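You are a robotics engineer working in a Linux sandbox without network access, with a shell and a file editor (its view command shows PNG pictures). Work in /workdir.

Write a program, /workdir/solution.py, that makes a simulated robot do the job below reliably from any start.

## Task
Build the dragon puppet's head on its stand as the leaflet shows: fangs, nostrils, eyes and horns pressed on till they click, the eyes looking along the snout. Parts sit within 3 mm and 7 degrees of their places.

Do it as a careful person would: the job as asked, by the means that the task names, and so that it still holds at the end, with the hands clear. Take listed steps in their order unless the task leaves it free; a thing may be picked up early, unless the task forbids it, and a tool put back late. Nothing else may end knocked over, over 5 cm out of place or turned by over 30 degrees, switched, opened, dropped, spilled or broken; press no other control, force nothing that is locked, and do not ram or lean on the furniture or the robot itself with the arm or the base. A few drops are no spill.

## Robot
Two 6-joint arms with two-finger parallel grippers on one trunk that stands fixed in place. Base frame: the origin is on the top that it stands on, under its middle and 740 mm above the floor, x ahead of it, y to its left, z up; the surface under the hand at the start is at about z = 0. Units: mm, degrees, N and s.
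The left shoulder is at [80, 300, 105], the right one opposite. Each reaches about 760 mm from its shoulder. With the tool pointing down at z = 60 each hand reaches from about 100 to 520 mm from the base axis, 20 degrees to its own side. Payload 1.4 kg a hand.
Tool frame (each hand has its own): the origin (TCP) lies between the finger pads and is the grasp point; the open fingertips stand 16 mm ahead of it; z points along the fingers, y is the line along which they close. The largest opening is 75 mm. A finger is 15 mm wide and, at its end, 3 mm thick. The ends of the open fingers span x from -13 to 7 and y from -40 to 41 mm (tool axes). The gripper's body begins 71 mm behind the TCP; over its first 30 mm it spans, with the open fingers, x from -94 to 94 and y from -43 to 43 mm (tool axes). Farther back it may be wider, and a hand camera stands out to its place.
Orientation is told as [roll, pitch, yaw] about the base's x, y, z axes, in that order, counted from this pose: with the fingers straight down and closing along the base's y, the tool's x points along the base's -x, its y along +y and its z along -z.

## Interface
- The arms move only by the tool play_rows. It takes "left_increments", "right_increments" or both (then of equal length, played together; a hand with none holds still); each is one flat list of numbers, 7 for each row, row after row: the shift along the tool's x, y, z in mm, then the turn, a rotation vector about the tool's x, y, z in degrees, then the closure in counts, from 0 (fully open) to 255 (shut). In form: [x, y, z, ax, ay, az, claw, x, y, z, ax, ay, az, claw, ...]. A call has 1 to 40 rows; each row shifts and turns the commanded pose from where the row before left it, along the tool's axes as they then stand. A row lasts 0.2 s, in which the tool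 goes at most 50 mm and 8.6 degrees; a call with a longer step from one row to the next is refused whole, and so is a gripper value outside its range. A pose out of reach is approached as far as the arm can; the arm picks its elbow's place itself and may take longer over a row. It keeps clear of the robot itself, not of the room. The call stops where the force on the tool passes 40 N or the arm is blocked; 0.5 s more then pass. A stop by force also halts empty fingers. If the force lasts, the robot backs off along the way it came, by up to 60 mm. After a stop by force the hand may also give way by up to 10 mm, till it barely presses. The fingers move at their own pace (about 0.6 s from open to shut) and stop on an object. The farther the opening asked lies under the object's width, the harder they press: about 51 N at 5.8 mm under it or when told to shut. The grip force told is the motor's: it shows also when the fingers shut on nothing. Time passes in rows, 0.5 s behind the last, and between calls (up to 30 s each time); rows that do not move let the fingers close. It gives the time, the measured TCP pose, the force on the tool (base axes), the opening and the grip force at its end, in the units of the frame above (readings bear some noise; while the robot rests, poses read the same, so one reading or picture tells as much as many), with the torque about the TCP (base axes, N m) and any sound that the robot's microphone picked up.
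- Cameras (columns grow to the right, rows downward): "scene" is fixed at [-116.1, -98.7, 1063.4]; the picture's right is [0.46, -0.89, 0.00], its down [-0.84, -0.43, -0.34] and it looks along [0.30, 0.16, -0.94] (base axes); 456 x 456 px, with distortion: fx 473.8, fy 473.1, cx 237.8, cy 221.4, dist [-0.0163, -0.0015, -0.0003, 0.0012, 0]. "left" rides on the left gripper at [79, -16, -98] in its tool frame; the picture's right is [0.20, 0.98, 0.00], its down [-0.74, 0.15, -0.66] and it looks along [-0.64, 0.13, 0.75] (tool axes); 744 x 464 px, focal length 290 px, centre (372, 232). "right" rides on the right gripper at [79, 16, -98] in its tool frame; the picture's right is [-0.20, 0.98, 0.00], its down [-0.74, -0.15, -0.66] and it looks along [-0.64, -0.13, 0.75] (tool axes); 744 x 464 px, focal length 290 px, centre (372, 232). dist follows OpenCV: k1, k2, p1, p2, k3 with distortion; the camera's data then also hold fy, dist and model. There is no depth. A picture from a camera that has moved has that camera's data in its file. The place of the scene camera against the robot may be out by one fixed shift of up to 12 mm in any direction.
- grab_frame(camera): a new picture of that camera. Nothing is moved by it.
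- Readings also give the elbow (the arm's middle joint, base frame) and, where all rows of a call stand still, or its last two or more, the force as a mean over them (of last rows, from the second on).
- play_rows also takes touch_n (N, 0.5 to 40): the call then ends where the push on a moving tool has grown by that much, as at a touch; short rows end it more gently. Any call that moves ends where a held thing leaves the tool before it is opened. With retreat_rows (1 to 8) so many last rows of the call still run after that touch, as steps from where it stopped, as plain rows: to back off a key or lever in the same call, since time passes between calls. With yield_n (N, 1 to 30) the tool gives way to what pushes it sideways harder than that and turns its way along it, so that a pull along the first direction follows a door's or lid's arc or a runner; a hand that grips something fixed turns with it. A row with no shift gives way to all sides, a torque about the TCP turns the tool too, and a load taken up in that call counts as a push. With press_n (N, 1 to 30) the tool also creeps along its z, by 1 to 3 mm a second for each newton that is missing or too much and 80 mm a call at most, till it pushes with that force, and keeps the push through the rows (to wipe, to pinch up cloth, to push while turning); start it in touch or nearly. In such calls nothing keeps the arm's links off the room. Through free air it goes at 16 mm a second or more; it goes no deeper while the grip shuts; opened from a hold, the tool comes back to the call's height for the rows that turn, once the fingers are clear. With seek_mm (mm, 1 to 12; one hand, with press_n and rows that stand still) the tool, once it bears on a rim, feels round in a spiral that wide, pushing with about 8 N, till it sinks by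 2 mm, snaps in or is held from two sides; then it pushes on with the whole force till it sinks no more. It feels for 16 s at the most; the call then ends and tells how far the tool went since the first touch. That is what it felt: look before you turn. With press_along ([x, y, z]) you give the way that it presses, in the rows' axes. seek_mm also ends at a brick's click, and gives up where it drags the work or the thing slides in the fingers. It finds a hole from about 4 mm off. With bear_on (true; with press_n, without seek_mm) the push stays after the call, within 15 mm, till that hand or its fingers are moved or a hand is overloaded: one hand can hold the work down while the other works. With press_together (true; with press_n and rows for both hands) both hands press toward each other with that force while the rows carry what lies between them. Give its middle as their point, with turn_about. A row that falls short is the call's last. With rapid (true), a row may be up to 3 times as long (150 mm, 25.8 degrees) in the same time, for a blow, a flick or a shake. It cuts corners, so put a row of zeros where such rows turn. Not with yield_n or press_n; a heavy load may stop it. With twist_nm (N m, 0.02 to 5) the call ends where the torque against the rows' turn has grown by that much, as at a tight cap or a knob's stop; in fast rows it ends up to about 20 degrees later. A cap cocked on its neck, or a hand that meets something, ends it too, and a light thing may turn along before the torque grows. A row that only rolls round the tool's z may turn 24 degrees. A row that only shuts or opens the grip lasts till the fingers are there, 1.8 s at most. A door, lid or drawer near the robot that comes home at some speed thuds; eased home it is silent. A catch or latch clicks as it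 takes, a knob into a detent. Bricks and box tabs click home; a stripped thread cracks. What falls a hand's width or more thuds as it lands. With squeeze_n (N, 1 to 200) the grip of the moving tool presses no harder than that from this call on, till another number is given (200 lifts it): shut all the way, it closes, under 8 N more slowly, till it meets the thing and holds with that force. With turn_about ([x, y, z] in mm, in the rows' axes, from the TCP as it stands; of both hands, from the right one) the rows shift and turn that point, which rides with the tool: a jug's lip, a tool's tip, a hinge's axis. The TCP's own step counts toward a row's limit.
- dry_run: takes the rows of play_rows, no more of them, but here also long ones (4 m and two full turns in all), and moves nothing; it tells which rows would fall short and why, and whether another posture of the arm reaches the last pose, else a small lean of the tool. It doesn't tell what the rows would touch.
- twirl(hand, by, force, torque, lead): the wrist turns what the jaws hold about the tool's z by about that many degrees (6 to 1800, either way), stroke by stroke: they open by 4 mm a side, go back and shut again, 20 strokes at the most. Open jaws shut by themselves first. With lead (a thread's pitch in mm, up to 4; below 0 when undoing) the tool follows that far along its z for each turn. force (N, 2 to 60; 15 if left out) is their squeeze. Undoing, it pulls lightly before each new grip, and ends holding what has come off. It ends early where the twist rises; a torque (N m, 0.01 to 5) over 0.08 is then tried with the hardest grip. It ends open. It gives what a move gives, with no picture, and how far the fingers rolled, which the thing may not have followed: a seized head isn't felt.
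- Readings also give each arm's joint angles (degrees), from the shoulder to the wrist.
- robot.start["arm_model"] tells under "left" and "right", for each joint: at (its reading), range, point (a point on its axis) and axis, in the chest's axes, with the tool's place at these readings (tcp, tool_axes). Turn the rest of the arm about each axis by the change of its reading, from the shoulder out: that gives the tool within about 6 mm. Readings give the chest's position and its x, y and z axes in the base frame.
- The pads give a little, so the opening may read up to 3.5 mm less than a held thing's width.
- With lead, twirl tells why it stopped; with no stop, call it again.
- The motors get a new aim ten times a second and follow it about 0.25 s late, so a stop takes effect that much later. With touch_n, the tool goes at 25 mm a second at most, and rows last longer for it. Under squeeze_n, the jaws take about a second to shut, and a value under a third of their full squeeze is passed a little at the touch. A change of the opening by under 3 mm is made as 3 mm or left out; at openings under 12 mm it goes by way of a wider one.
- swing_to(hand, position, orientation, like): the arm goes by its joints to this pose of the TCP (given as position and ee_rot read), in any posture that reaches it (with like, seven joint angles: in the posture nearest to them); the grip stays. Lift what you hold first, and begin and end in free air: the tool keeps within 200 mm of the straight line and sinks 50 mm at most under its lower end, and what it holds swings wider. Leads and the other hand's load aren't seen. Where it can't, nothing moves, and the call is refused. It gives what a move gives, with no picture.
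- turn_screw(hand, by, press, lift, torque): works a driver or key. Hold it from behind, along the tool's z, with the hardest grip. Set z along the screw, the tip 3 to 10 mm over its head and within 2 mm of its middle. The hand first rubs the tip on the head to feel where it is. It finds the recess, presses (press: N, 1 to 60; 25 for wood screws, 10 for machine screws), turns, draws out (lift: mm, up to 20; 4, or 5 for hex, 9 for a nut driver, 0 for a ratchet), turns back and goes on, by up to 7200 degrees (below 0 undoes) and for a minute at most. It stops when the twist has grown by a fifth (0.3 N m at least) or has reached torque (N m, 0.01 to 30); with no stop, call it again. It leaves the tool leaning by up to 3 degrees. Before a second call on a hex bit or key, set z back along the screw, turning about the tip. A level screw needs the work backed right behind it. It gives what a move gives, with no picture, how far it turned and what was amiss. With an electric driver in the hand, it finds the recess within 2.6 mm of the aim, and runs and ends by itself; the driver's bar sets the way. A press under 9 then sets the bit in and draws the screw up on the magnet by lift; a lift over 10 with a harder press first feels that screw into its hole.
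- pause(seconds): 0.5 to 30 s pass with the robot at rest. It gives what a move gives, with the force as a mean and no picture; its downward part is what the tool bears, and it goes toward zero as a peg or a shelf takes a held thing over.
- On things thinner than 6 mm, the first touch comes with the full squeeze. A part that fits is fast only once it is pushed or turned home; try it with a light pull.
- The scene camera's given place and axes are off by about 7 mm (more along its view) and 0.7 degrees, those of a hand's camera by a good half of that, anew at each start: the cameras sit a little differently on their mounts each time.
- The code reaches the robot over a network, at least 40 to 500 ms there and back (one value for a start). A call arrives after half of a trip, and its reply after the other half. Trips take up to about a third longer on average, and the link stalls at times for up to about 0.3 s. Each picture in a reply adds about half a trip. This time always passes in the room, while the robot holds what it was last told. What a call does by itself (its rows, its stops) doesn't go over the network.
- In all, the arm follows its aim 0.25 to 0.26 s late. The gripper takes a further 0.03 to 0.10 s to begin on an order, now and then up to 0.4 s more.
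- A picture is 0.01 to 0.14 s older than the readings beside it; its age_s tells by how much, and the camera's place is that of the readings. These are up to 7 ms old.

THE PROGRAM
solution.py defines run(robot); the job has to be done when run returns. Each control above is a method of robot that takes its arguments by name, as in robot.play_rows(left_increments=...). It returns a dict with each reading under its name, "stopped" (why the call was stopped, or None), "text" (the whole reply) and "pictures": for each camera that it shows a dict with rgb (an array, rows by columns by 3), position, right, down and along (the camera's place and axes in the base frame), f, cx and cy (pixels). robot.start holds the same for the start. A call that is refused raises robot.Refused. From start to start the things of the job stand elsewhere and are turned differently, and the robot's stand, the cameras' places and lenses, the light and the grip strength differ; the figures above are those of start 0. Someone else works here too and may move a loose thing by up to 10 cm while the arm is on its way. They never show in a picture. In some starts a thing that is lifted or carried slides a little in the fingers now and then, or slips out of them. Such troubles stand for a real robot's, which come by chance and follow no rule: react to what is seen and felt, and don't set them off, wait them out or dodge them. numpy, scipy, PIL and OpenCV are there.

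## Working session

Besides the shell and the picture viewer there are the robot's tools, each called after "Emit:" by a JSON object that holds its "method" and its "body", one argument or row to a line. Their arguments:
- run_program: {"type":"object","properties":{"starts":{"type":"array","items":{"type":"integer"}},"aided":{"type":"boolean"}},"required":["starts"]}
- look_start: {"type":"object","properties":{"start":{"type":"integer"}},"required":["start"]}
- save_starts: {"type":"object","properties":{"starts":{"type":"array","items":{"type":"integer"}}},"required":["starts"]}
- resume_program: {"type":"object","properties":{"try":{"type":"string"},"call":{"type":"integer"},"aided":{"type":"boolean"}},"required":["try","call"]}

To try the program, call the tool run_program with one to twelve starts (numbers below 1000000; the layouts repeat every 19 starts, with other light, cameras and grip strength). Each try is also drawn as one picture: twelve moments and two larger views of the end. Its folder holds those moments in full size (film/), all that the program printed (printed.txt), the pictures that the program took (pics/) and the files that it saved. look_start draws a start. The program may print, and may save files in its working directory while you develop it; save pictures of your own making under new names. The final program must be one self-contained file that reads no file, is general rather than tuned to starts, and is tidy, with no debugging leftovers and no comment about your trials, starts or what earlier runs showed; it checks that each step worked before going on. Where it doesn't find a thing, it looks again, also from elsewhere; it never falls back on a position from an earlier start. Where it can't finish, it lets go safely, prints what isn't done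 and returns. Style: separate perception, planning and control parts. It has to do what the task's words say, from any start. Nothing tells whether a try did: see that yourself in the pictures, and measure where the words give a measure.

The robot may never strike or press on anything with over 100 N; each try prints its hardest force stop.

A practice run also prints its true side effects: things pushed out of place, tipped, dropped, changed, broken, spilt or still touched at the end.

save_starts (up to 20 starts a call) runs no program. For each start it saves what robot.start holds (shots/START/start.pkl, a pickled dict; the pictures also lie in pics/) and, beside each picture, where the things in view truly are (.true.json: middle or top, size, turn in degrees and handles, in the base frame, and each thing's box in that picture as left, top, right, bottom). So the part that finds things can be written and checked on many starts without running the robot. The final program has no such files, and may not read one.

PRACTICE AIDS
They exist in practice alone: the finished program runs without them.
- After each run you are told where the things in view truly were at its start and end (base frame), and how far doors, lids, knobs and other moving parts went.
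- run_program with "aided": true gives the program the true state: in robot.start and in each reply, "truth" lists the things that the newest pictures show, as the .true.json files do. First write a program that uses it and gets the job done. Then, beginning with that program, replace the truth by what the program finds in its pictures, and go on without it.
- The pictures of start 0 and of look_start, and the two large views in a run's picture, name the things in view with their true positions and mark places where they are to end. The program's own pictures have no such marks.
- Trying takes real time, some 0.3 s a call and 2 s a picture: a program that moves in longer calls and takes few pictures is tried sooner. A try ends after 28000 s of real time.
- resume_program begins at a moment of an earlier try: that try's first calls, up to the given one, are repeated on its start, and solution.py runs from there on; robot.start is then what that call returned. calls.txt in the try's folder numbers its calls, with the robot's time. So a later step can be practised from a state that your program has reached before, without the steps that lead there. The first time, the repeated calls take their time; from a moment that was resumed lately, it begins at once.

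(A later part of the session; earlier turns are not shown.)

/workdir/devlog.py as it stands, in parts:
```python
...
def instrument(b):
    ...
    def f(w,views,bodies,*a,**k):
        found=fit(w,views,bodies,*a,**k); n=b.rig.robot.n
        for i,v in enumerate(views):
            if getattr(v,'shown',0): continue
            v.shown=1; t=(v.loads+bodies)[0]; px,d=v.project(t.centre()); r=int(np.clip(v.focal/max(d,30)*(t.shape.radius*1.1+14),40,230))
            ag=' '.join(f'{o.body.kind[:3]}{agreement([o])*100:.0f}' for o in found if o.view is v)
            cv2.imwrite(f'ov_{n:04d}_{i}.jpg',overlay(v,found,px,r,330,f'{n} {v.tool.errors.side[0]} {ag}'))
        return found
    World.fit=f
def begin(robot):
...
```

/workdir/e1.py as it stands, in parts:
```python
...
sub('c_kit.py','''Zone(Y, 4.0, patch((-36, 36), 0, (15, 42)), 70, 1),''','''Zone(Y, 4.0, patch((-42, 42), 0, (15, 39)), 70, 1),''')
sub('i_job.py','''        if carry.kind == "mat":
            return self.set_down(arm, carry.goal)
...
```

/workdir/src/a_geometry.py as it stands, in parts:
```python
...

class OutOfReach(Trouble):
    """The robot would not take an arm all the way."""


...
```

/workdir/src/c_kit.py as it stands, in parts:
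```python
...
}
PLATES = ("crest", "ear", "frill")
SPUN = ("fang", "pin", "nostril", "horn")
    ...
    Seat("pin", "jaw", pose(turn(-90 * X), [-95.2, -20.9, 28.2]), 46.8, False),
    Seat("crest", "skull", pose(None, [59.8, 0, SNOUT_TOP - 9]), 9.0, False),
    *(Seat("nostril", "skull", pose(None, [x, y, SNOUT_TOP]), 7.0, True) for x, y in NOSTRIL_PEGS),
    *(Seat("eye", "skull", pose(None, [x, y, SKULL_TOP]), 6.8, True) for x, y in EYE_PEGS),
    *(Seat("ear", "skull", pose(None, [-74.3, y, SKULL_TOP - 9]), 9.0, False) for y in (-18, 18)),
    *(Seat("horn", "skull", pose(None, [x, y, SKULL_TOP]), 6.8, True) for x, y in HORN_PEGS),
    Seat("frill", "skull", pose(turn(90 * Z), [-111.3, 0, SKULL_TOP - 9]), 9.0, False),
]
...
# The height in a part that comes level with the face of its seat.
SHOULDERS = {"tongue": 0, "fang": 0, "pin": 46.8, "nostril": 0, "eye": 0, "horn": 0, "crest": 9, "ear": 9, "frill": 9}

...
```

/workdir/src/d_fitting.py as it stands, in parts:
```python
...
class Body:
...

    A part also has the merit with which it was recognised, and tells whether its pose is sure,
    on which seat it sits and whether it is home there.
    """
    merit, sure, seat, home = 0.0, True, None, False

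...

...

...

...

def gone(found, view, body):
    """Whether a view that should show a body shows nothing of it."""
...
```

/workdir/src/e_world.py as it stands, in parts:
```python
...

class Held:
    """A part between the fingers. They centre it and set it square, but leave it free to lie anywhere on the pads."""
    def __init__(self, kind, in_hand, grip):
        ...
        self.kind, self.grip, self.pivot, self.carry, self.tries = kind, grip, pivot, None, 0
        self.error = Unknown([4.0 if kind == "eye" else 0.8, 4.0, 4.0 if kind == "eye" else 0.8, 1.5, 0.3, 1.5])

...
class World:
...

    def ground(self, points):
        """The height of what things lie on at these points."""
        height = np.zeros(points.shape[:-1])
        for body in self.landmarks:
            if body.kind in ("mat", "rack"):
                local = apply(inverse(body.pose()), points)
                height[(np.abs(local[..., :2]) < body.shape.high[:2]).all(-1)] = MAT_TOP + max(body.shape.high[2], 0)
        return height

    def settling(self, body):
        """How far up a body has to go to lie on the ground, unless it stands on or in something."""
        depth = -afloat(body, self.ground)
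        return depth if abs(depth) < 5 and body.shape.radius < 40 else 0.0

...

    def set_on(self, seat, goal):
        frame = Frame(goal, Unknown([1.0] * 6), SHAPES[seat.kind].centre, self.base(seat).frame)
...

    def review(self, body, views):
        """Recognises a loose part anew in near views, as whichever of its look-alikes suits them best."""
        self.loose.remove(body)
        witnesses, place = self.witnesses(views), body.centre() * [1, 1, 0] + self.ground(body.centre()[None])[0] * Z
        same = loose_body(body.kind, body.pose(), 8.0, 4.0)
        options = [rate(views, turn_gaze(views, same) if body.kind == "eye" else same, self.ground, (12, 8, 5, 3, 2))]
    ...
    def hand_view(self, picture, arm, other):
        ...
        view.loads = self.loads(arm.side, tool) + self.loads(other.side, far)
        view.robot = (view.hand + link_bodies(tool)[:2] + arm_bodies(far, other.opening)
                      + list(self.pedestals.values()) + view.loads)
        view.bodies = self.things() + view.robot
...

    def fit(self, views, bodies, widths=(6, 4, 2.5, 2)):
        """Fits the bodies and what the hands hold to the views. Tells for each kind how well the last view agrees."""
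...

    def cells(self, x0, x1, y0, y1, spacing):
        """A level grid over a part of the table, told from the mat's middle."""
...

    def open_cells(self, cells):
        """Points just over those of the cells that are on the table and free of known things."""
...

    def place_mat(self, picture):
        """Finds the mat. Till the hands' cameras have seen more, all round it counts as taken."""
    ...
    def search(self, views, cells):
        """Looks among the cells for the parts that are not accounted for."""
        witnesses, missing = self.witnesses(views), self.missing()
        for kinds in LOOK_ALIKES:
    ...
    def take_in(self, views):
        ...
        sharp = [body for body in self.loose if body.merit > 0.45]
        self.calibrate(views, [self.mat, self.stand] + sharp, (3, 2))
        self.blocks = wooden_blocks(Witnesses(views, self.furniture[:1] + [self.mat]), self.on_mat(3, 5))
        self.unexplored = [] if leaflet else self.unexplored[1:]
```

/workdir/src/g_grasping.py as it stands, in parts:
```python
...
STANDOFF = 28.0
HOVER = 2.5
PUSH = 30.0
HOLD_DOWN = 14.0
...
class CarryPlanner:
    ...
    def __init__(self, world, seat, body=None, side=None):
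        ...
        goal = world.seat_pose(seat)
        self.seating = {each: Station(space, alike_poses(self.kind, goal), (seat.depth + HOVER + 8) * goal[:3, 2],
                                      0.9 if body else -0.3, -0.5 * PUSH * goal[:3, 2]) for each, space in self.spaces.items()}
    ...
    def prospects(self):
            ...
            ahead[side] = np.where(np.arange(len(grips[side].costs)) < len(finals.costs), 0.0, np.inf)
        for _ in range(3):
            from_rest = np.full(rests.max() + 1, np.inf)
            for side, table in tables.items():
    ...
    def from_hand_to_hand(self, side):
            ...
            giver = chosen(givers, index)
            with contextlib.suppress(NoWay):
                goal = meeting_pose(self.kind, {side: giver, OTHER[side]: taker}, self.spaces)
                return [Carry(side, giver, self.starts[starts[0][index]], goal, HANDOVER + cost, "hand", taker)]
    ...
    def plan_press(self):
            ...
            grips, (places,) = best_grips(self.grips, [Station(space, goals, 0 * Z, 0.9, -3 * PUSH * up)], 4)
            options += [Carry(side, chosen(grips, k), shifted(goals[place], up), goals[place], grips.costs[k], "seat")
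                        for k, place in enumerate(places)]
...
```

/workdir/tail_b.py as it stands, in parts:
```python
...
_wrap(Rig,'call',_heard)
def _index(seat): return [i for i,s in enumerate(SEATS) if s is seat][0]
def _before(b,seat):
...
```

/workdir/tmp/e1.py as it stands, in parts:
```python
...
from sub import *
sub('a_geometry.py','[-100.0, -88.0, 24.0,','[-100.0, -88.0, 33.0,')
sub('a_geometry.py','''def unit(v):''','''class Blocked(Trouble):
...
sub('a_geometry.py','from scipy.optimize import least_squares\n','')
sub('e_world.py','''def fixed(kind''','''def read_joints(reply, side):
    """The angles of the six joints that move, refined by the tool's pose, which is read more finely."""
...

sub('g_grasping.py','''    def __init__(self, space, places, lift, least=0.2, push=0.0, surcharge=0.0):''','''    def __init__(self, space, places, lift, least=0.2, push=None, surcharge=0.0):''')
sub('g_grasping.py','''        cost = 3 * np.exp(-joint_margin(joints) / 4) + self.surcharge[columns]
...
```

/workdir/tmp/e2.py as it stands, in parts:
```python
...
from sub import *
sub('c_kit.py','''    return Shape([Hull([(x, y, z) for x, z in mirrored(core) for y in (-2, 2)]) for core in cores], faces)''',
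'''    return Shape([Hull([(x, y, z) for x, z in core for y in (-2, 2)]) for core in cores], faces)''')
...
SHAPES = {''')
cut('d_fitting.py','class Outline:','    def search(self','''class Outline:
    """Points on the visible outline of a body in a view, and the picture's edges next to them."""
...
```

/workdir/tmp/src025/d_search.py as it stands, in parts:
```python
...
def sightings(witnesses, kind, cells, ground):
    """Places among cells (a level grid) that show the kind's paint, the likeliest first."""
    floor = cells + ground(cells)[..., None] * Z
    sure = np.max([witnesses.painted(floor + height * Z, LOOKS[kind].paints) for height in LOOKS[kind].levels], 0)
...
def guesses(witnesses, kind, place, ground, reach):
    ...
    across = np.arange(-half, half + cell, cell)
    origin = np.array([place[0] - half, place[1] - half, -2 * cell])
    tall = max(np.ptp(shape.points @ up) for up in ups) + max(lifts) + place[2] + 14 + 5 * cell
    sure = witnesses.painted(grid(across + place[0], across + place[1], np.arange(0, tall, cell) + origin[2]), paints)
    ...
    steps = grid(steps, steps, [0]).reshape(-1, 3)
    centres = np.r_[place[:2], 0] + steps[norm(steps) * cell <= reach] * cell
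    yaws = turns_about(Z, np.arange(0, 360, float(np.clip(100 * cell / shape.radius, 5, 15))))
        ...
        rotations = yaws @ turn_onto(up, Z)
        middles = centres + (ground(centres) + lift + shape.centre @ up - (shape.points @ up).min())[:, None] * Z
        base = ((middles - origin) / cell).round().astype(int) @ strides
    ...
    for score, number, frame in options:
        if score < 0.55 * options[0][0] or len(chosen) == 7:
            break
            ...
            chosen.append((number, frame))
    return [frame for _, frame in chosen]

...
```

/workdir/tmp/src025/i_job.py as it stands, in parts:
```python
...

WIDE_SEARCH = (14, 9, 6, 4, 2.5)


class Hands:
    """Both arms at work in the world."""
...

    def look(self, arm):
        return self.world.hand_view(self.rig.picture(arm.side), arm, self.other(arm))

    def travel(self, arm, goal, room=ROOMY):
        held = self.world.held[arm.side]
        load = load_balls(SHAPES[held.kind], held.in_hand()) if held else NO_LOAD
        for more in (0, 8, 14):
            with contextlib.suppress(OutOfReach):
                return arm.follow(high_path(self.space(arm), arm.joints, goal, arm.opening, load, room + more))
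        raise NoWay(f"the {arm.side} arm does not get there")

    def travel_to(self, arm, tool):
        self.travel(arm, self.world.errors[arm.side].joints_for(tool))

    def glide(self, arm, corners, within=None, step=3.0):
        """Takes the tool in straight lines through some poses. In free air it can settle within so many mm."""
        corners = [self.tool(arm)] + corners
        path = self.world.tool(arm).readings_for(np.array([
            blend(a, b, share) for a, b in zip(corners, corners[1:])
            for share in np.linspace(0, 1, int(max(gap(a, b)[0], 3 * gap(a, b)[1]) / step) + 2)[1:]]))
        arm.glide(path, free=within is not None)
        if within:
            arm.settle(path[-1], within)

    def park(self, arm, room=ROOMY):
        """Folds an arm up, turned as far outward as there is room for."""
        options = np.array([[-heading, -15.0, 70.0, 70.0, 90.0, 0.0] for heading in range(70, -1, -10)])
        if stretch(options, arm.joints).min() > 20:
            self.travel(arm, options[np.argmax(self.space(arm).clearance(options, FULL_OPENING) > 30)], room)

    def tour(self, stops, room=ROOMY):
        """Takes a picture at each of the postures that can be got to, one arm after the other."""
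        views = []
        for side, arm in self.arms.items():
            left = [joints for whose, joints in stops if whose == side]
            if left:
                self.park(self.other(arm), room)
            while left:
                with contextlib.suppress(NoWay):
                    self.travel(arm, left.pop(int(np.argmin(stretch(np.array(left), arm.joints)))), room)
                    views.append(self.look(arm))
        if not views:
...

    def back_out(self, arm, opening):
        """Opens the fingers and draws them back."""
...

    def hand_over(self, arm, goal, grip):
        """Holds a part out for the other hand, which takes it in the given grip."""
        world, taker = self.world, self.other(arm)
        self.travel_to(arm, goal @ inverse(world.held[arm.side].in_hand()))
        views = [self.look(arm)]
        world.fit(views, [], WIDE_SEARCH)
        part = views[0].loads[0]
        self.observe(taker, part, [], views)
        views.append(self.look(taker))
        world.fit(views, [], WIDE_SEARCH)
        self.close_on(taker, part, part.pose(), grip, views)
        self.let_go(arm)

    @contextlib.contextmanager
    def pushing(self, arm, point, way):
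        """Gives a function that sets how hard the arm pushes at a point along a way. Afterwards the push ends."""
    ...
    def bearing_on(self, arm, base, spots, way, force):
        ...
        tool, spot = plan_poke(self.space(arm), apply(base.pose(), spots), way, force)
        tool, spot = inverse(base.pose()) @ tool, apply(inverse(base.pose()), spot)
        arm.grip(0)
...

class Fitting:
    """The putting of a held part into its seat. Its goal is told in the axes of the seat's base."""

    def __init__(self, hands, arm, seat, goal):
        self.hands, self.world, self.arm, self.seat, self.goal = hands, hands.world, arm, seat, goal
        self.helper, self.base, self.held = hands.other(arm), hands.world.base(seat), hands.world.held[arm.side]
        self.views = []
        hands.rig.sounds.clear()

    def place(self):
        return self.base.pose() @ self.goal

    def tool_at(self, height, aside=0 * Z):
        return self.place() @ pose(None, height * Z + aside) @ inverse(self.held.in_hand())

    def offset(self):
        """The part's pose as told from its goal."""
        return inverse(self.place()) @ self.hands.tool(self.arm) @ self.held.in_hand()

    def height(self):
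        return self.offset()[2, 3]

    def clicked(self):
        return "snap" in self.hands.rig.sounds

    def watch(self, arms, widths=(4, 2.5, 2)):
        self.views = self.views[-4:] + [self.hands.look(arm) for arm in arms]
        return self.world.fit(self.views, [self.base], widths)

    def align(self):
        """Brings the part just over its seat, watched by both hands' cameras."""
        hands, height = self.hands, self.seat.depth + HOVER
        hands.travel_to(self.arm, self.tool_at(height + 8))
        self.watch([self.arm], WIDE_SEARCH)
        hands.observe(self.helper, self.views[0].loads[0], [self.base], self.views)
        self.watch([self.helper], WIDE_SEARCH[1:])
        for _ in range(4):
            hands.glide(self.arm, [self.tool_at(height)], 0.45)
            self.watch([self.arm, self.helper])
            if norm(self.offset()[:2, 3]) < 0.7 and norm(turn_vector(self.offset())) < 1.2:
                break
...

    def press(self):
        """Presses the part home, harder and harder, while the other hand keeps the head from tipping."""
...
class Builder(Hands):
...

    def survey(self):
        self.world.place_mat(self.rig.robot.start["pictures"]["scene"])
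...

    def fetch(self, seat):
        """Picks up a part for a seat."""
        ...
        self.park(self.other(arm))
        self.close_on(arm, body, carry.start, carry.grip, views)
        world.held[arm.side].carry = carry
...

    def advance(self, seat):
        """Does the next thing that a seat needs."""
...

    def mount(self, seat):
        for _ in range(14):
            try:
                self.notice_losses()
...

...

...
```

```bash
cd /workdir && cat > tmp/e3.py <<'EOF'
import sys; sys.path.insert(0,'.')
from sub import *
sub('c_kit.py','[59.8, 0, SNOUT_TOP - 9]), 9.0','[61.0, 0, SNOUT_TOP - 9.6]), 9.6')
sub('c_kit.py','[-74.3, y, SKULL_TOP - 9]), 9.0','[-74.3, y, SKULL_TOP - 9.6]), 9.6')
sub('c_kit.py','[-111.3, 0, SKULL_TOP - 9]), 9.0','[-110.7, 0, SKULL_TOP - 9.6]), 9.6')
sub('c_kit.py','"crest": 9, "ear": 9, "frill": 9}','"crest": 9.6, "ear": 9.6, "frill": 9.6}')
sub('c_kit.py','''PLATES = (''','''# How many of a thing's first pieces have flat tops that parts may come to lie on.
FLAT_TOPS = {"mat": 1, "rack": 1, "stand": 1, "jaw": 2, "skull": 2}
BASES = ("jaw", "skull")
PLATES = (''')

# ---- fitting
sub('d_fitting.py','''def gone(found''','''def best_start(views, bodies, error, starts, widths=(7, 4, 2.5)):
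    """Fits an error from several starts. Another than the first is believed only if it is clearly better."""
    believed, options = error.expected, []
    for start in starts:
        error.expected = error.value = believed + start
        found = adjust(views, bodies, [error], widths, most=150)
        options.append((sum((o.trust * o.agreeing() - 0.15).sum() for o in found), error.value))
    support, value = max(options, key=lambda option: option[0])
    if support > 1.3 * max(options[0][0], 0) + 6:
        error.expected = error.value = value
    else:
        error.expected, error.value = believed, options[0][1]


def gone(found''')

# ---- search
sub('d_search.py','floor = cells + ground(cells)[..., None] * Z','floor = cells * [1, 1, 0] + ground(cells)[..., None] * Z')
sub('d_search.py','''    origin = np.array([place[0] - half, place[1] - half, -2 * cell])
    tall = max(np.ptp(shape.points @ up) for up in ups) + max(lifts) + place[2] + 14 + 5 * cell''',
'''    origin = np.array([place[0] - half, place[1] - half, max(place[2] - 24, 0) - 2 * cell])
    tall = max(np.ptp(shape.points @ up) for up in ups) + max(lifts) + min(place[2], 24) + 20 + 5 * cell''')
sub('d_search.py','centres = np.r_[place[:2], 0] + steps','centres = place + steps')
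sub('d_search.py','''        middles = centres + (ground(centres) + lift + shape.centre @ up - (shape.points @ up).min())[:, None] * Z''',
'''        middles = level(centres[:, :2], ground(centres) + lift + shape.centre @ up - (shape.points @ up).min())''')
cut('d_search.py','        if score < 0.55 * options[0][0]','    return [frame for _, frame in chosen]','''        alike = [other for same, other in chosen if same == number]
        rivals = alike if len(ups) <= 5 else [other for _, other in chosen]
        if not rivals or (score > 0.55 * options[0][0] and len(chosen) < 7 and len(alike) < 2
                          and all(unlikeness(kind, frame, other) > 0.25 for other in rivals)):
            chosen.append((number, frame))
''')

# ---- world
sub('e_world.py','''        self.error = Unknown([4.0 if kind == "eye" else 0.8, 4.0, 4.0 if kind == "eye" else 0.8, 1.5, 0.3, 1.5])''',
'''        lean, swing = {"eye": (1.5, 1.5), "fang": (0.8, 0.7), "nostril": (0.8, 0.7)}.get(kind, (0.8, 3.0))
        self.error = Unknown([lean, swing, lean, 1.5, 0.3, 1.5])''')
sub('e_world.py','''class Held:''','''# How a part may have swung (degrees) and slid (mm) between the fingers.
SLIDES = np.array([(0, swing, 0, x, 0, z) for swing in (0, -11, 11) for x in (0, -5, 5) for z in (0, -5, 5)], float)


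class Held:''')
cut('e_world.py','    def ground(self','    def settling(','''    def ground(self, points):
        """The height of the flat top that things at these points would lie on. Low points pass under the head."""
        height = np.zeros(points.shape[:-1])
        for body in self.landmarks + self.built:
            for hull in body.shape.hulls[:FLAT_TOPS.get(body.kind, 0)]:
                top = (body.pose()[2, 3] if body.seat else MAT_TOP) + hull.points[:, 2].max()
                over = (np.abs(apply(inverse(body.pose()), points) - hull.centre) < hull.half)[..., :2].all(-1)
                height[over & (top > height) & (top < np.maximum(points[..., 2], 14) + 12)] = top
        return height

''')
cut('e_world.py','    def set_on(self','    def review(self','''    def focus_on(self, seat):
        return None if seat.kind in BASES else self.seat_pose(seat)[:3, 3]

    def set_on(self, seat):
        self.built.append(Body(seat.kind, SHAPES[seat.kind], self.seated(seat, 1.0, 1.0)))
        self.built[-1].seat = seat
        return self.built[-1]

    def seated(self, seat, turns, shift):
        return Frame(seat.pose, Unknown([turns] * 3 + [shift] * 3), SHAPES[seat.kind].centre, self.base(seat).frame)

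    def forget(self, body):
        self.built.remove(body)
        self.trails.append(self.seat_pose(body.seat)[:3, 3])

    def check(self, body, views):
        """Looks how a part sits on its seat, and tells whether it shows there. A click need not be looked at."""
        seat, base = body.seat, self.base(body.seat)
        body.frame = self.seated(seat, 2.0, 2.0)
        for view in views:
            view.focus = self.focus_on(seat)
        self.fit(views, [base])
        rises = np.arange(0, seat.depth + 3, 4.0)[:, None]
        best_start(views, [body], body.frame.error, rises * np.r_[0, 0, 0, seat.pose[:3, 2]])
        merit = agreement([outline for outline in self.fit(views, [body, base], (3, 2)) if outline.body is body])
        astray = norm(apply(body.frame.local(), body.shape.points) - apply(seat.pose, body.shape.points)).max()
        print("CHECK", seat.kind, round(merit, 2), body.frame.error.value.round(1), round(astray, 1), base.frame.error.value.round(1))
        body.rise = max(seat.pose[:3, 2] @ body.frame.error.value[3:], 0.0)
        if not seat.clicks:
            body.home = merit > 0.2 and astray < 3.2 and body.rise < 2
        if body.home:
            body.frame = self.seated(seat, 1.0, 1.0)
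        return merit > 0.2

    def doubtful(self, views):
        """The parts on the head that do not show well at their places."""
        self.fit(views, [body for body in self.built if body.kind in BASES])
        small = [body for body in self.built if body.kind not in BASES + ("tongue",)]
        found = [outline for view in views for outline in outlines(view, small, 2.5)]
        merits = [agreement([outline for outline in found if outline.body is body]) for body in small]
        print("FINAL", *[f"{body.kind}{merit * 100:.0f}" for body, merit in zip(small, merits)])
        return [body for body, merit in zip(small, merits) if merit < 0.12 or body.kind == "pin" or body.kind in PLATES and merit < 0.3]

''')
cut('e_world.py','    def fit(self','    def cells(','''    def fit(self, views, bodies, widths=(6, 4, 2.5, 2), loads=True):
        """Fits the bodies, the hands and what they hold to the views, and gives the outlines."""
        bodies = list(dict.fromkeys(bodies + [load for view in views for load in view.loads if loads]))
        unknowns = [body.frame.error for body in bodies] + [play for view in views for play in view.plays]
        return adjust(views, bodies + [finger for view in views for finger in view.holding], unknowns, widths)

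    def find_load(self, side, views, anchors):
        """Fits the anchors and a held part that may have slid. Tells how well the part agrees with each view."""
        self.fit(views, anchors, WIDE_SEARCH, loads=False)
        best_start(views, [load for view in views for load in view.loads], self.held[side].error, SLIDES)
        found = self.fit(views, anchors, (4, 2.5, 2))
        return [agreement([o for o in found if o.view is view and o.body in view.loads]) for view in views]

''')
sub('e_world.py','''# How a part may have swung''','''WIDE_SEARCH = (14, 9, 6, 4, 2.5)

# How a part may have swung''')
sub('e_world.py','''        view.robot = (view.hand + link_bodies(tool)[:2] + arm_bodies(far, other.opening)
                      + list(self.pedestals.values()) + view.loads)''','''        far_arm = arm_bodies(far, other.opening)
        view.holding = far_arm[:2] if self.held[other.side] else []
        view.robot = view.hand + link_bodies(tool)[:2] + far_arm + list(self.pedestals.values()) + view.loads''')
cut('e_world.py','    def open_cells(','    def place_mat(','''    def over_head(self, spacing):
        cells = grid(np.arange(-135, 135, spacing), np.arange(-30, 31, spacing), [200.0])[:, :, 0]
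        return apply(self.stand.pose(), cells)

    def open_cells(self, cells):
        """Points just over the ground at those of the cells that are free of known things."""
        points = level(cells.reshape(-1, 3)[:, :2], self.ground(cells.reshape(-1, 3)) + 8)
        return points[Space(None, self.things() + self.walls + list(self.pedestals.values())).distances(points) > 4]

    def witnesses(self, views, height=0.0):
        """Witnesses for what lies on the ground at about a height."""
        for view in views:
            view.bodies = self.things() + view.robot
        below = [body for body in self.built if body.kind in BASES][-1:] if height > 60 else []
        return Witnesses(views, below + [body for body in self.things() if body.kind in ("table", "mat", "rack", "stand")])

''')
sub('e_world.py','witnesses, missing = self.witnesses(views), self.missing()','witnesses, missing = self.witnesses(views, cells[0, 0, 2]), self.missing()')
sub('e_world.py','''        witnesses, place = self.witnesses(views), body.centre() * [1, 1, 0] + self.ground(body.centre()[None])[0] * Z
''','''        place = np.r_[body.centre()[:2], self.ground(body.centre()[None])]
        witnesses = self.witnesses(views, place[2])
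''')
sub('e_world.py','''        self.calibrate(views, [self.mat, self.stand] + sharp, (3, 2))
''','''        self.calibrate(views, [self.mat, self.stand] + sharp, (3, 2))
        self.search(views, self.on_table(5))
''')
sub('d_fitting.py','''    on which seat it sits and whether it is home there.
    """
    merit, sure, seat, home = 0.0, True, None, False''','''    on which seat it sits, how far it stands out of that and whether it is home there.
    """
    merit, sure, seat, rise, home = 0.0, True, None, 0.0, False''')

# ---- planning
sub('g_grasping.py','HOVER = 2.5\n','HOVER, APPROACH = 2.5, 13.0\n')
sub('g_grasping.py','(seat.depth + HOVER + 8) * goal','(seat.depth + APPROACH) * goal')
sub('g_grasping.py','''            options += [Carry(side, chosen(grips, k), shifted(goals[place], up), goals[place], grips.costs[k], "seat")''',
'''            options += [Carry(side, chosen(grips, k), shifted(goals[place], self.body.rise * up), goals[place], grips.costs[k], "seat")''')

# ---- job
sub('i_job.py','WIDE_SEARCH = (14, 9, 6, 4, 2.5)\n\n\n','')
cut('i_job.py','    def look(self','    def travel_to(','''    def look(self, arm):
        return self.world.hand_view(self.rig.picture(arm.side), arm, self.other(arm))

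    def load(self, arm):
        held = self.world.held[arm.side]
        return load_balls(SHAPES[held.kind], held.in_hand()) if held else NO_LOAD

    @contextlib.contextmanager
    def attempt(self, arm, tool):
        """Remembers a tool pose if what is tried at it goes wrong, so that another is chosen next."""
        try:
            yield
        except Trouble:
            self.world.mishaps[arm.side].append(tool)
            raise

    def travel(self, arm, goal, room=ROOMY):
        for more in (0, 8, 14):
            with contextlib.suppress(OutOfReach):
                return arm.follow(high_path(self.space(arm), arm.joints, goal, arm.opening, self.load(arm), room + more))
        raise NoWay(f"the {arm.side} arm does not get there")

''')
cut('i_job.py','    def park(self','    def tour(','''    def park(self, arm, room=ROOMY):
        """Folds an arm up, turned as far outward as there is room for."""
        options = np.array([[-heading, -15.0, 70.0, 70.0, 90.0, 0.0] for heading in range(50, -1, -10)])
        if stretch(options, arm.joints).min() > 20:
            gaps = self.space(arm).clearance(options, arm.opening, self.load(arm))
            self.travel(arm, options[np.argmax(np.minimum(gaps, 24))], room)

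    def disentangle(self):
        """Parks both arms, whichever can go first. One that finds no way edges into more room."""
        for arm in 2 * list(self.arms.values()):
            try:
                self.park(arm)
            except Trouble:
                with contextlib.suppress(Trouble):
                    arm.follow([arm.joints, way_out(self.space(arm), arm.joints, arm.opening, self.load(arm))])

''')
sub('i_job.py','''                with contextlib.suppress(NoWay):
                    self.travel(arm, left.pop(''','''                with contextlib.suppress(NoWay, Blocked):
                    self.travel(arm, left.pop(''')
sub('i_job.py','''    def back_out(self''','''    def study(self, arm, body, count, views):
        """More views of a body, from where they tell most."""
        self.park(self.other(arm))
        postures = telling_views(self.space(arm), arm.opening, body, [], self.world.things(), count, views)
        return self.tour([(arm.side, joints) for joints in postures])

    def back_out(self''')
cut('i_job.py','    def hand_over(','    @contextlib.contextmanager\n    def pushing','''    def hand_over(self, arm, goal, grip):
        """Holds a part out for the other hand, which takes it in the given grip."""
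        world, taker = self.world, self.other(arm)
        self.travel_to(arm, goal @ inverse(world.held[arm.side].in_hand()))
        views = [self.look(arm)]
        part = views[0].loads[0]
        self.observe(taker, part, [], views)
        views.append(self.look(taker))
        world.find_load(arm.side, views, [])
        self.close_on(taker, part, part.pose(), grip, views)
        self.let_go(arm)

''')
cut('i_job.py','        tool, spot = inverse(base.pose()) @ tool, apply','class Fitting','''        with self.attempt(arm, tool):
            tool, spot = inverse(base.pose()) @ tool, apply(inverse(base.pose()), spot)
            arm.grip(0)
            self.travel_to(arm, shifted(base.pose() @ tool, -STANDOFF * way))
            self.world.fit([self.look(arm)], [base])
            try:
                self.glide(arm, [shifted(base.pose() @ tool, -4 * way)], 1.0)
                self.glide(arm, [shifted(base.pose() @ tool, 2 * way)], step=2)
                with self.pushing(arm, apply(base.pose(), spot), way) as push:
                    push(force)
                    yield
            finally:
                self.glide(arm, [shifted(self.tool(arm), -STANDOFF * way)])


''')
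cut('i_job.py','class Fitting','    def press(self','''class Fitting:
    """The putting of a held part into its seat. Its goal is one of the poses in which it is at home there."""

    def __init__(self, hands, arm, seat, goal):
        self.hands, self.world, self.arm, self.seat = hands, hands.world, arm, seat
        self.helper, self.base, self.held = hands.other(arm), hands.world.base(seat), hands.world.held[arm.side]
        self.symmetry, self.views = inverse(goal) @ self.place(), []
        hands.rig.sounds.clear()

    def place(self):
        return self.world.seat_pose(self.seat)

    def tool_at(self, height, aside=0 * Z):
        return self.place() @ pose(None, height * Z + aside) @ inverse(self.held.in_hand() @ self.symmetry)

    def offset(self):
        """The part's pose as told from its seat."""
        return inverse(self.place()) @ self.hands.tool(self.arm) @ self.held.in_hand() @ self.symmetry

    def height(self):
        return self.offset()[2, 3]

    def clicked(self):
        return "snap" in self.hands.rig.sounds

    def engaged(self):
        """Whether the part is so far in that it stays when it is let go."""
        return self.clicked() or -3.5 < self.height() < min(self.seat.depth - 1.5, 8) and norm(self.offset()[:2, 3]) < 3.5

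    def look(self, *arms):
        views = [self.hands.look(arm) for arm in arms]
        for view in views:
            view.focus = self.world.focus_on(self.seat)
        return views

    def approach(self):
        """Brings the part over its seat, and the other hand's camera to where it sees both."""
        hands, world = self.hands, self.world
        hands.travel_to(self.arm, self.tool_at(self.seat.depth + APPROACH))
        self.views = self.look(self.arm)
        world.fit(self.views, [self.base], WIDE_SEARCH, loads=False)
        for _ in range(3):
            hands.observe(self.helper, self.views[0].loads[0], [self.base], self.views)
            self.views += self.look(self.helper)
            if world.find_load(self.arm.side, self.views, [self.base])[-1] > 0.12:
                return

    def align(self):
        """Brings the part just over its seat, watched by both hands' cameras."""
        for _ in range(4):
            self.hands.glide(self.arm, [self.tool_at(self.seat.depth + HOVER)], 0.45)
            self.world.fit(self.views + self.look(self.arm, self.helper), [self.base], (4, 2.5, 2))
            if norm(self.offset()[:2, 3]) < 0.7 and norm(turn_vector(self.offset())) < 1.2:
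                break

    def has_room(self):
        """Whether the hand can go down with the part, as that now lies in it."""
        joints = self.world.errors[self.arm.side].joints_for(self.tool_at(2.0))
        return reachable(joints, -1) and self.hands.space(self.arm).clearance(joints, self.arm.opening)[0] > -1.5

    def wiggle(self, height):
        """Rubs the part round about on what it has caught on."""
        turns = np.linspace(0, 4, 33)
        spiral = level(np.c_[np.cos(2 * math.pi * turns), np.sin(2 * math.pi * turns)] * (1 + 0.8 * turns[:, None]), 0.0)
        self.hands.glide(self.arm, [self.tool_at(height, aside) for aside in [*spiral, 0 * Z]])

    def lower(self):
        """Lowers the part into its seat as far as it goes with a light push."""
        caught_at = np.inf
        while True:
            before = min(self.height(), self.seat.depth)
            aim = before - 6 if before > 7.5 else -2
            self.hands.glide(self.arm, [self.tool_at(aim)], step=2)
            if self.height() > max(before - 2, 3.2):
                if self.height() > caught_at - 2:
                    return
                caught_at = self.height()
                self.wiggle(caught_at - 5)
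            elif aim == -2:
                return

    def withdraw(self):
        self.hands.glide(self.arm, [self.tool_at(self.seat.depth + APPROACH, self.offset()[:3, 3] * [1, 1, 0])])

    def insert(self):
        """Gets the part onto its pegs or into its hole, looking after each try how far it has got."""
        try:
            for _ in range(3):
                if self.height() > self.seat.depth - 1.5 or norm(self.offset()[:2, 3]) > 3.5:
                    self.withdraw()
                    self.align()
                if not self.has_room():
                    raise Trouble(f"there is no room for the hand with the {self.seat.kind}")
                self.lower()
                self.views = self.look(self.arm, self.helper)
                found = self.world.fit(self.views, [self.base], (4, 2.5, 2))
                if not self.engaged() or agreement([o for o in found if o.body in o.view.loads]) < 0.15:
                    self.world.find_load(self.arm.side, self.views, [self.base])
                if self.engaged():
                    return
            raise Trouble(f"the {self.seat.kind} does not go in")
        except Trouble:
            self.withdraw()
            raise

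''')
cut('i_job.py','    def survey(self','    def fetch(','''    def comb(self, cells, distances, times, most):
        """Looks for the missing parts among the cells that a function gives for a spacing."""
        world = self.world
        world.search(self.sweep(world.open_cells(cells(25)), distances, times, most, world.things()), cells(4))

    def survey(self):
        world = self.world
        world.place_mat(self.rig.robot.start["pictures"]["scene"])
        world.take_in(self.sweep(world.cells(-250, 190, -540, 541, 35), (230, 330), 4, 22))
        if world.missing():
            self.comb(world.on_table, (190, 300), 3, 24)

    def seek(self, kind):
        """Looks for a kind where a part was last seen or lost, then on the head, and then all over the table."""
        world = self.world
        while world.trails and not world.lying(kind):
            self.comb(functools.partial(world.round_about, world.trails.pop()), (170, 260), 4, 7)
        if world.built and not world.lying(kind):
            self.comb(world.over_head, (140, 220), 4, 6)
        if not world.lying(kind):
            self.comb(world.on_table, (190, 300), 3, 24)
        if not world.lying(kind):
            raise Trouble(f"no {kind} is in sight")

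    def inspect(self, arm, body):
        """Looks at a loose part from near by. Gives the part as found anew, and the views."""
        views = []
        for count in (3, 2, 2):
            views += self.study(arm, body, count, views)
            body = self.world.review(body, views)
            if body.sure:
                break
        return body, views

''')
cut('i_job.py','        self.close_on(arm, body, carry.start, carry.grip, views)','    def advance(','''        with self.attempt(arm, carry.start @ carry.grip.tools):
            self.close_on(arm, body, carry.start, carry.grip, views)
        world.held[arm.side].carry = carry
        self.glide(arm, [shifted(self.tool(arm), 22 * Z)])
        arm.friction.doubt(0.5)

    def deliver(self, arm, seat):
        """Takes the held part to its seat, or to where it can be gripped better."""
        world, held = self.world, self.world.held[arm.side]
        before = held.in_hand()
        world.find_load(arm.side, [self.look(arm)], [])
        if not held.carry or (np.array(gap(before, held.in_hand())) > 4).any():
            held.carry = CarryPlanner(world, seat, side=arm.side).plan()
        carry, held.carry, held.tries = held.carry, None, held.tries + 1
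        self.park(self.other(arm))
        with self.attempt(arm, carry.goal @ inverse(held.in_hand())):
            if carry.to == "ground":
                return self.set_down(arm, carry.goal)
            if carry.to == "hand":
                return self.hand_over(arm, carry.goal, carry.onward)
            fitting = Fitting(self, arm, seat, carry.goal)
            fitting.approach()
            fitting.insert()
        self.finish(fitting, leverage(world.tool(arm).chain(), fitting.place()) < 0.55)

    def regrip(self, body):
        """Takes hold of a part that sits on its seat, to press it home."""
        world, seat = self.world, body.seat
        carry = CarryPlanner(world, seat, body).plan_press()
        arm = self.arms[carry.side]
        body.frame = loose_body(body.kind, carry.start, 1.0, 1.5).frame
        self.park(self.other(arm))
        try:
            with self.attempt(arm, carry.start @ carry.grip.tools):
                self.close_on(arm, body, carry.start, carry.grip, [])
        except Trouble:
            self.verify(arm, body)
            raise
        self.finish(Fitting(self, arm, seat, carry.goal), True)

    def finish(self, fitting, suited):
        """Presses a part home if it needs that and the grip is suited, lets go of it and looks how it sits."""
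        world, seat, arm = self.world, fitting.seat, fitting.arm
        try:
            if fitting.height() > 8:
                fitting.lower()
            if suited and fitting.engaged() and (not fitting.clicked() if seat.clicks else fitting.height() > 1.2):
                world.mishaps[arm.side].append(self.tool(arm))
                fitting.press()
        finally:
            body = world.set_on(seat)
            self.let_go(arm)
            body.home = fitting.clicked()
        if not world.check(body, [self.look(arm), self.look(fitting.helper)]) and not body.home:
            self.verify(arm, body)

    def verify(self, arm, body):
        """Looks closely at a part on the head. If it is not there, it is wanted again."""
        views = []
        for _ in range(2):
            body.frame = self.world.seated(body.seat, 1.0, 1.0)
            views += self.study(arm, body, 2, views)
            if self.world.check(body, views):
                return
        self.world.forget(body)

''')
cut('i_job.py','    def mount(self','    def leave(','''    def mount(self, seat):
        self.world.mishaps.clear()
        for _ in range(16):
            try:
                self.notice_losses()
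                self.advance(seat)
            except Trouble as trouble:
                print(f"{seat.kind}: {trouble}")
                if isinstance(trouble, (NoWay, OutOfReach)):
                    self.disentangle()
            if self.world.on_seat(seat) and self.world.on_seat(seat).home:
                return
        raise Trouble(f"the {seat.kind} is not in place")

    def review_head(self):
        """Looks at the head from all round, and closely at parts that may have left their places."""
        world = self.world
        views = self.sweep(np.array([body.centre() for body in world.built]), (150, 230), 3, 6)
        for body in world.doubtful(views):
            if not (world.check(body, views) and body.home):
                self.verify(min(self.arms.values(), key=lambda arm: norm(arm_base(arm.side) - body.centre())), body)

''')
sub('i_job.py','''        for _ in range(2):
            for seat in self.undone():''','''        for _ in range(3):
            for seat in self.undone():''')
EOF
python3 tmp/e3.py && python3 lint.py | tail -20; cat p1.py | head -30
```

```text
undefined set()
unused {'finger_shape', 'run'}
unused methods []
unused attrs set()
long lines 9
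from dv import *
def world(k):
    w=World(pickle.load(open(f'shots/{k%19}/start.pkl','rb'))); w.place_mat(pickle.load(open(f'shots/{k%19}/start.pkl','rb'))['pictures']['scene']); d=pickle.load(open(f'tmp/w{k}.pkl','rb'))
    for s,e in w.errors.items():
        for u,v in zip(e.unknowns,d['err'][s]): u.value=v
    w.mat.frame.nominal=d['mat']; w.unexplored=[]
    w.landmarks+=[loose_body(kd,p@pose(turn(180*Z)) if kd=='stand' and p[1,0]<0 else p@pose(turn(30*Y)) if kd=='leaflet' and p[2,2]>.95 else p) for kd,p in d['land']]; w.loose=[loose_body(kd,p) for kd,p in d['loose']]
    w.stand=[b for b in w.landmarks if b.kind=='stand'][0]
    w.blocks=[fixed('block',Shape([Hull(p)]),f) for p,f in d['blocks']]
    return w
if __name__=='__main__':
  for k in map(int,sys.argv[1:]):
    w=world(k); print('layout',k,'y',round(w.stand.centre()[1]),end=': '); T=time.time()
    for seat in SEATS:
        b=next((b for b in w.loose if b.kind==seat.kind),None)
        print(seat.kind[:3],end=''); hs=None
        for _ in range(6):
            if b is None: break
            t=time.time()
            try: c=(CarryPlanner(w,seat,side=hs) if hs else CarryPlanner(w,seat,b)).plan()
            except Trouble:
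                try: sd,tl,sh=CarryPlanner(w,seat,b).plan_nudge(); print(f' NUDGE {sd[0]}',b.centre().round(),sh[:2].round(),end=''); b.frame=Frame(shifted(b.pose(),.9*sh)); continue
                except Trouble: print(' NONE',b.centre().round(),b.pose()[:3,2].round(1),end=''); break
            print(f" {c.side[0]}{dict(seat='',ground='~',hand='>')[c.to]}{c.cost:.0f}",end='')
            if c.to=='seat':
                if hs: w.loose.append(b); w.held[hs]=None; hs=None
                if seat.clicks and (leverage(w.errors[c.side].chain_at(w.errors[c.side].joints_for(c.goal@c.grip.tools)),c.goal)>.55 or not CarryPlanner(w,seat,b).can_hold_down(c)):
                    w.loose.remove(b); b=w.set_on(seat,seat.pose)
                    try: c=CarryPlanner(w,seat,b).plan_press(); print(f"+{c.side[0]}{c.cost:.0f}",end='')
                    except Trouble: print('+NOPRESS',end='')
```

```bash
cd /workdir && cat > tmp/e4.py <<'EOF'
import sys; sys.path.insert(0,'.')
from sub import *
sub('i_job.py','''                if self.height() > self.seat.depth - 1.5 or norm(self.offset()[:2, 3]) > 3.5:
                    self.withdraw()
                    self.align()''','''                if self.height() > self.seat.depth - 1.5 or norm(self.offset()[:2, 3]) > 3.5:
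                    self.align()''')
sub('i_job.py','''        """Brings the part just over its seat, watched by both hands' cameras."""
''','''        """Brings the part just over its seat, watched by both hands' cameras."""
        if self.height() < self.seat.depth + HOVER:
            self.withdraw()
''')
sub('e_world.py','''and tells whether it shows there. A click need not be looked at."""''','''and tells whether it shows there. Where it has to click, the sound decides."""''')
sub('e_world.py','''astray < 3.2 and''','''astray < 2.8 + 0.012 * body.shape.radius and''')
sub('e_world.py','''        return merit > 0.2
''','''        return merit > (0.08 if body.home else 0.2)
''')
sub('e_world.py','''body.shape.radius < 40 else 0.0''','''body.shape.radius < 40 and not body.seat else 0.0''')
sub('a_geometry.py','''class OutOfReach(''','''class NotFound(Trouble):
    """A part is nowhere to be seen."""


class OutOfReach(''')
sub('i_job.py','''        if world.built and not world.lying(kind):
            self.comb(world.over_head, (140, 220), 4, 6)
        if not world.lying(kind):
            self.comb(world.on_table, (190, 300), 3, 24)
        if not world.lying(kind):
            raise Trouble(f"no {kind} is in sight")''','''        for distances in ((190, 300), (160, 240), (220, 330)):
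            if world.built and not world.lying(kind):
                self.comb(world.over_head, (140, 220), 4, 6)
            if not world.lying(kind):
                self.comb(world.on_table, distances, 3, 28)
        if not world.lying(kind):
            raise NotFound(f"no {kind} is in sight")''')
sub('i_job.py','''            except Trouble as trouble:
                print(f"{seat.kind}: {trouble}")
''','''            except NotFound:
                raise
            except Trouble as trouble:
                print(f"{seat.kind}: {trouble}")
''')
sub('./p1.py','w.set_on(seat,seat.pose)','w.set_on(seat)',0)
cut('./devlog.py','        for i,v in enumerate(views):\n            if getattr','        return found','''        for i,v in enumerate(views):
            if not hasattr(v,'shown'): v.shown=n,i
            if v.shown[0]!=n or not v.loads+bodies: continue
            t=(v.loads+bodies)[0]; px,d=v.project(t.centre()); r=int(np.clip(v.focal/max(d,30)*(t.shape.radius*1.1+14),40,230))
            ag=' '.join(f'{o.body.kind[:3]}{agreement([o])*100:.0f}' for o in found if o.view is v and o.body.kind!='finger')
            cv2.imwrite(f'ov_{n:04d}_{v.shown[1]}.jpg',overlay(v,found,px,r,330,f'{n} {v.tool.errors.side[0]} {ag}'))
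''')
sub('./tail_b.py','def _index(seat)','''_bs=best_start
def best_start(views,bodies,error,*a,**k):
    e=error.expected.copy(); _bs(views,bodies,error,*a,**k)
    if not np.array_equal(e,error.expected): say(_B[0],'JUMP',bodies[0].kind,len(views),(error.expected-e).round(1))
_wrap(World,'find_load',lambda w,r,side,views,anchors:anchors and say(_B[0],'  found',np.round(r,2),w.held[side].error.value.round(1)))
_wrap(Fitting,'insert',lambda f,r:_show(f,'inserted'))
_wrap(World,'forget',lambda w,r,b:say(_B[0],'FORGET',b.kind))
def _index(seat)''')
EOF
python3 tmp/e4.py; cat > tmp/k5.py <<'EOF'
import sys; sys.path.insert(0,'.')
from al import *
mode=sys.argv[1]; rng=np.random.default_rng(1); res=collections.defaultdict(list); T=time.time()
for run,b,arm,seat,shots in cases(sys.argv[2]):
    w=b.world; base=w.base(seat); held=w.held[arm.side]; views=[]
    lean,swing={"eye": (1.5, 1.5), "fang": (0.8, 0.7), "nostril": (0.8, 0.7)}.get(seat.kind, (0.8, 3.0)); held.error=Unknown([lean,swing,lean,1.5,.3,1.5])
    for k,(n,v,t,bt) in enumerate(shots):
        v.focus=w.focus_on(seat); views.append(v)
        if k==1: break
    e0=held.error.expected.copy(); ag=w.find_load(arm.side,views,[base]); ref=held.error.value.copy(); jump=not np.array_equal(e0,held.error.expected)
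    if jump: print('JUMP',run[9:],n,seat.kind,ref.round(1),np.round(ag,2),np.round(error(b,arm,seat,t,bt),1) if t and bt else '')
    P=held.in_hand(); key=seat.kind
    if mode=='p':
        s=np.r_[0,rng.uniform(-1,1)*(12 if rng.random()<.5 else 0),0,rng.uniform(-6,6),0,rng.uniform(-6,6)]
        held.error.expected=held.error.value=ref+s; w.find_load(arm.side,views,[base]); d=inverse(P)@held.in_hand()
        res[key].append(f'{norm(d[:2,3]):.0f}/{angle_between(d[:3,2],Z):.0f}' if norm(d[:2,3])>1 or angle_between(d[:3,2],Z)>4 else '.')
    else: res[key].append(f'{ag[1]*10:.0f}')
for k,v in res.items(): print(k,*v)
print(time.time()-T)
EOF
export OMP_NUM_THREADS=1 OPENBLAS_NUM_THREADS=1; (timeout 560 python3 tmp/k5.py p '025_start1*' > tmp/o1 2>&1 &  timeout 560 python3 tmp/k5.py p '025_start[2-9]' > tmp/o2 2>&1; wait); cat tmp/o1 tmp/o2
```

```text
JUMP 13 208 tongue [ 0.1 -0.1  0.1 -0.2 -0.1 -1.2] [0.75 0.53] [111.2 -11.8 -57.4 176.4]
JUMP 16 78 jaw [ 0.4  4.6  0.6 -1.2  0.3  0.6] [0.2  0.58] 
jaw . . . . .
tongue 6/0 . .
fang . . 1/8 0/5 . 1/8 . . . 1/7 . . 1/6 0/12 1/11 5/0 .
skull . . . .
pin . 7/9 .
crest . . .
nostril . . . . . 1/10 .
eye . . . 2/8 . 3/9
ear . . . . . .
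horn . . . . 1/6 .
frill . . .
162.38610768318176
JUMP 7 1587 skull [ 0.  -1.3 -0.7 -5.2 -0.6  4.8] [0.26 0.34] [ 0.6  1.  -1.4  1.1]
jaw . . . . .
fang 0/4 1/1 . . 3/0 . 1/8 4/3 . . 1/7 . . . . 0/5 . 2/0 1/11
skull . . . 1/1 .
pin . 4/4 2/7 3/3 7/6
crest . . . . . . .
nostril . . . . . . . .
eye . . . . . . .
ear . . . . 1/1 1/7
horn . . . . . .
tongue . . .
frill . .
184.02667093276978
```

```bash
cd /workdir && sed -i 's/starts, widths=(7, 4, 2.5)):/starts, widths=(10, 6, 4, 2.5)):/' src/d_fitting.py && ls tmp/w*.pkl | tr '\n' ' '; export OMP_NUM_THREADS=1 OPENBLAS_NUM_THREADS=1; (timeout 570 python3 p1.py 0 2 8 15 > tmp/o1 2>&1 &  timeout 570 python3 p1.py 1 5 16 17 > tmp/o2 2>&1; wait); cat tmp/o1 tmp/o2; cat sv.py
```

```text
tmp/w0.pkl tmp/w1.pkl tmp/w10.pkl tmp/w13.pkl tmp/w16.pkl tmp/w17.pkl tmp/w2.pkl tmp/w3.pkl tmp/w5.pkl tmp/w7.pkl tmp/w8.pkl tmp/w9.pkl layout 0 y 102: Traceback (most recent call last):
  File "/workdir/p1.py", line 13, in <module>
    w=world(k); print('layout',k,'y',round(w.stand.centre()[1]),end=': '); T=time.time()
                                                                             ^^^^
NameError: name 'time' is not defined. Did you forget to import 'time'?
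layout 1 y -7: Traceback (most recent call last):
  File "/workdir/p1.py", line 13, in <module>
    w=world(k); print('layout',k,'y',round(w.stand.centre()[1]),end=': '); T=time.time()
                                                                             ^^^^
NameError: name 'time' is not defined. Did you forget to import 'time'?
"sv.py RUN.. : the survey of a logged try, done anew offline"
import sys,json; from rp import *
def survey_views(run):
    r=Replay(run); cks=sorted(glob.glob(r.dir+'/ck_*'),key=lambda f:int(f.split('ck_')[1].split('_')[0])); n=int(cks[0].split('ck_')[1].split('_')[0])
    old=resume(run,cks[0])[0]; first=r.log[0][2]
    def pic(c):
        j=json.load(open(f'{r.dir}/pics/000_{c}.json')); return dict(j,rgb=cv2.imread(f'{r.dir}/pics/000_{c}.png')[:,:,::-1])
    start=dict(first,pictures={c:pic(c) for c in ('left','right','scene')})
    w=World(start)
    for s in SIDES: w.errors[s].mount=old.world.errors[s].mount
    w.place_mat(start['pictures']['scene']); arms={s:Arm(None,s,first) for s in SIDES}; views=[]
    for i in range(n):
        d=r.reply(i)
        if r.log[i][0]=='play_rows':
            for a in arms.values(): a.read(d)
        else: s=r.log[i][1]['camera']; views.append(w.hand_view(d['pictures'][s],arms[s],arms[OTHER[s]]))
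    return w,views
if __name__=='__main__':
    for run in sys.argv[1:]:
        w,views=survey_views(run); t=time.time(); w.take_in(views)
        print(run,f'{time.time()-t:.0f}s',*[f'{b.kind[:3]}{b.merit*100:.0f}' for b in w.landmarks[1:]+w.loose],dict(w.missing()))
```

```bash
cd /workdir && echo "import time" >> dv.py; export OMP_NUM_THREADS=1 OPENBLAS_NUM_THREADS=1; (timeout 570 python3 p1.py 0 2 8 1 > tmp/o1 2>&1 &  (timeout 300 python3 sv.py 025_start3 025_start13; timeout 270 python3 p1.py 5 16) > tmp/o2 2>&1; wait); cat tmp/o1 tmp/o2
```

```text
layout 0 y 102: jaw l0; ton l3; fan l~7 l2; fan r~7 l2; fan l4+l3; fan l3; sku l0; pin r3; cre r4; nos l3; nos l3; eye r1+l1; eye r2+l1; ear r1; ear r1; hor r~6 l1; hor r2+l3; fri r1; 31s
layout 2 y 198: jaw l1; ton l3; fan l~7 l2; fan l~8 l2; fan r~6 r4+l3; fan l~10 l5+l3; sku l1; pin r4; cre r~3 l1; nos l3; nos l3; eye r>6 l1+l1; eye; ear l1; ear l1; hor NUDGE l [ 379. -153.   16.] [-30.  11.] r~5 l1; hor l2+l3; fri l1; 36s
layout 8 y -52: jaw l0; ton l~7 l4; fan l3; fan l~7 l3; fan l4+r3; fan l4+l3; sku l0; pin r~4 l2; cre r1; nos r3+l3; nos r3+l3; eye r1; eye r2+r2; ear r1; ear r1; hor r~6 l1+r3; hor r2+r4; fri r1; 25s
layout 1 y -7: jaw l0; ton l5; fan r~7 l3; fan l~9 l~7 l3; fan r4+l3; fan r4+l3; sku l6; pin l3; cre r1; nos r4+l3; nos r5+l3; eye r2+l3; eye r1+l3; ear r1; ear r1; hor r~7 r1; hor r2+r4; fri r1; 31s
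025_start3 77s lea57 sta76 rac65 sku59 jaw69 ton91 fri59 cre86 ear95 ear73 hor86 hor83 pin79 nos74 nos59 {'fang': 4, 'eye': 2}
025_start13 64s lea51 sta74 rac64 sku64 jaw77 ton86 fri62 cre78 ear92 ear91 hor91 hor72 pin60 nos75 nos50 fan81 fan76 eye65 fan29 {'fang': 1, 'eye': 1}
layout 5 y 88: jaw l1; ton l3; fan l~10 r~8 l3; fan r~7 l3; fan l~6 l4+l3; fan r~6 r4+l3; sku l>5 r1; pin r2; cre r4; nos l3+l2; nos l3+l3; eye r~3 l1; eye; ear r1; ear r1; hor r~7 r~5 l1; hor r2+r4; fri r1; 45s
layout 16 y 185: jaw l1; ton l3; fan l~7 l2; fan l~9 l~7 l2; fan l4+l3; fan l~6 r5+l3; sku l1; pin r2; cre r~3 l1; nos l3; nos l3; eye l1; eye; ear l1; ear l1; hor l~8 l~5 l1; hor r~4 r2+r4; fri r1; 39s
```

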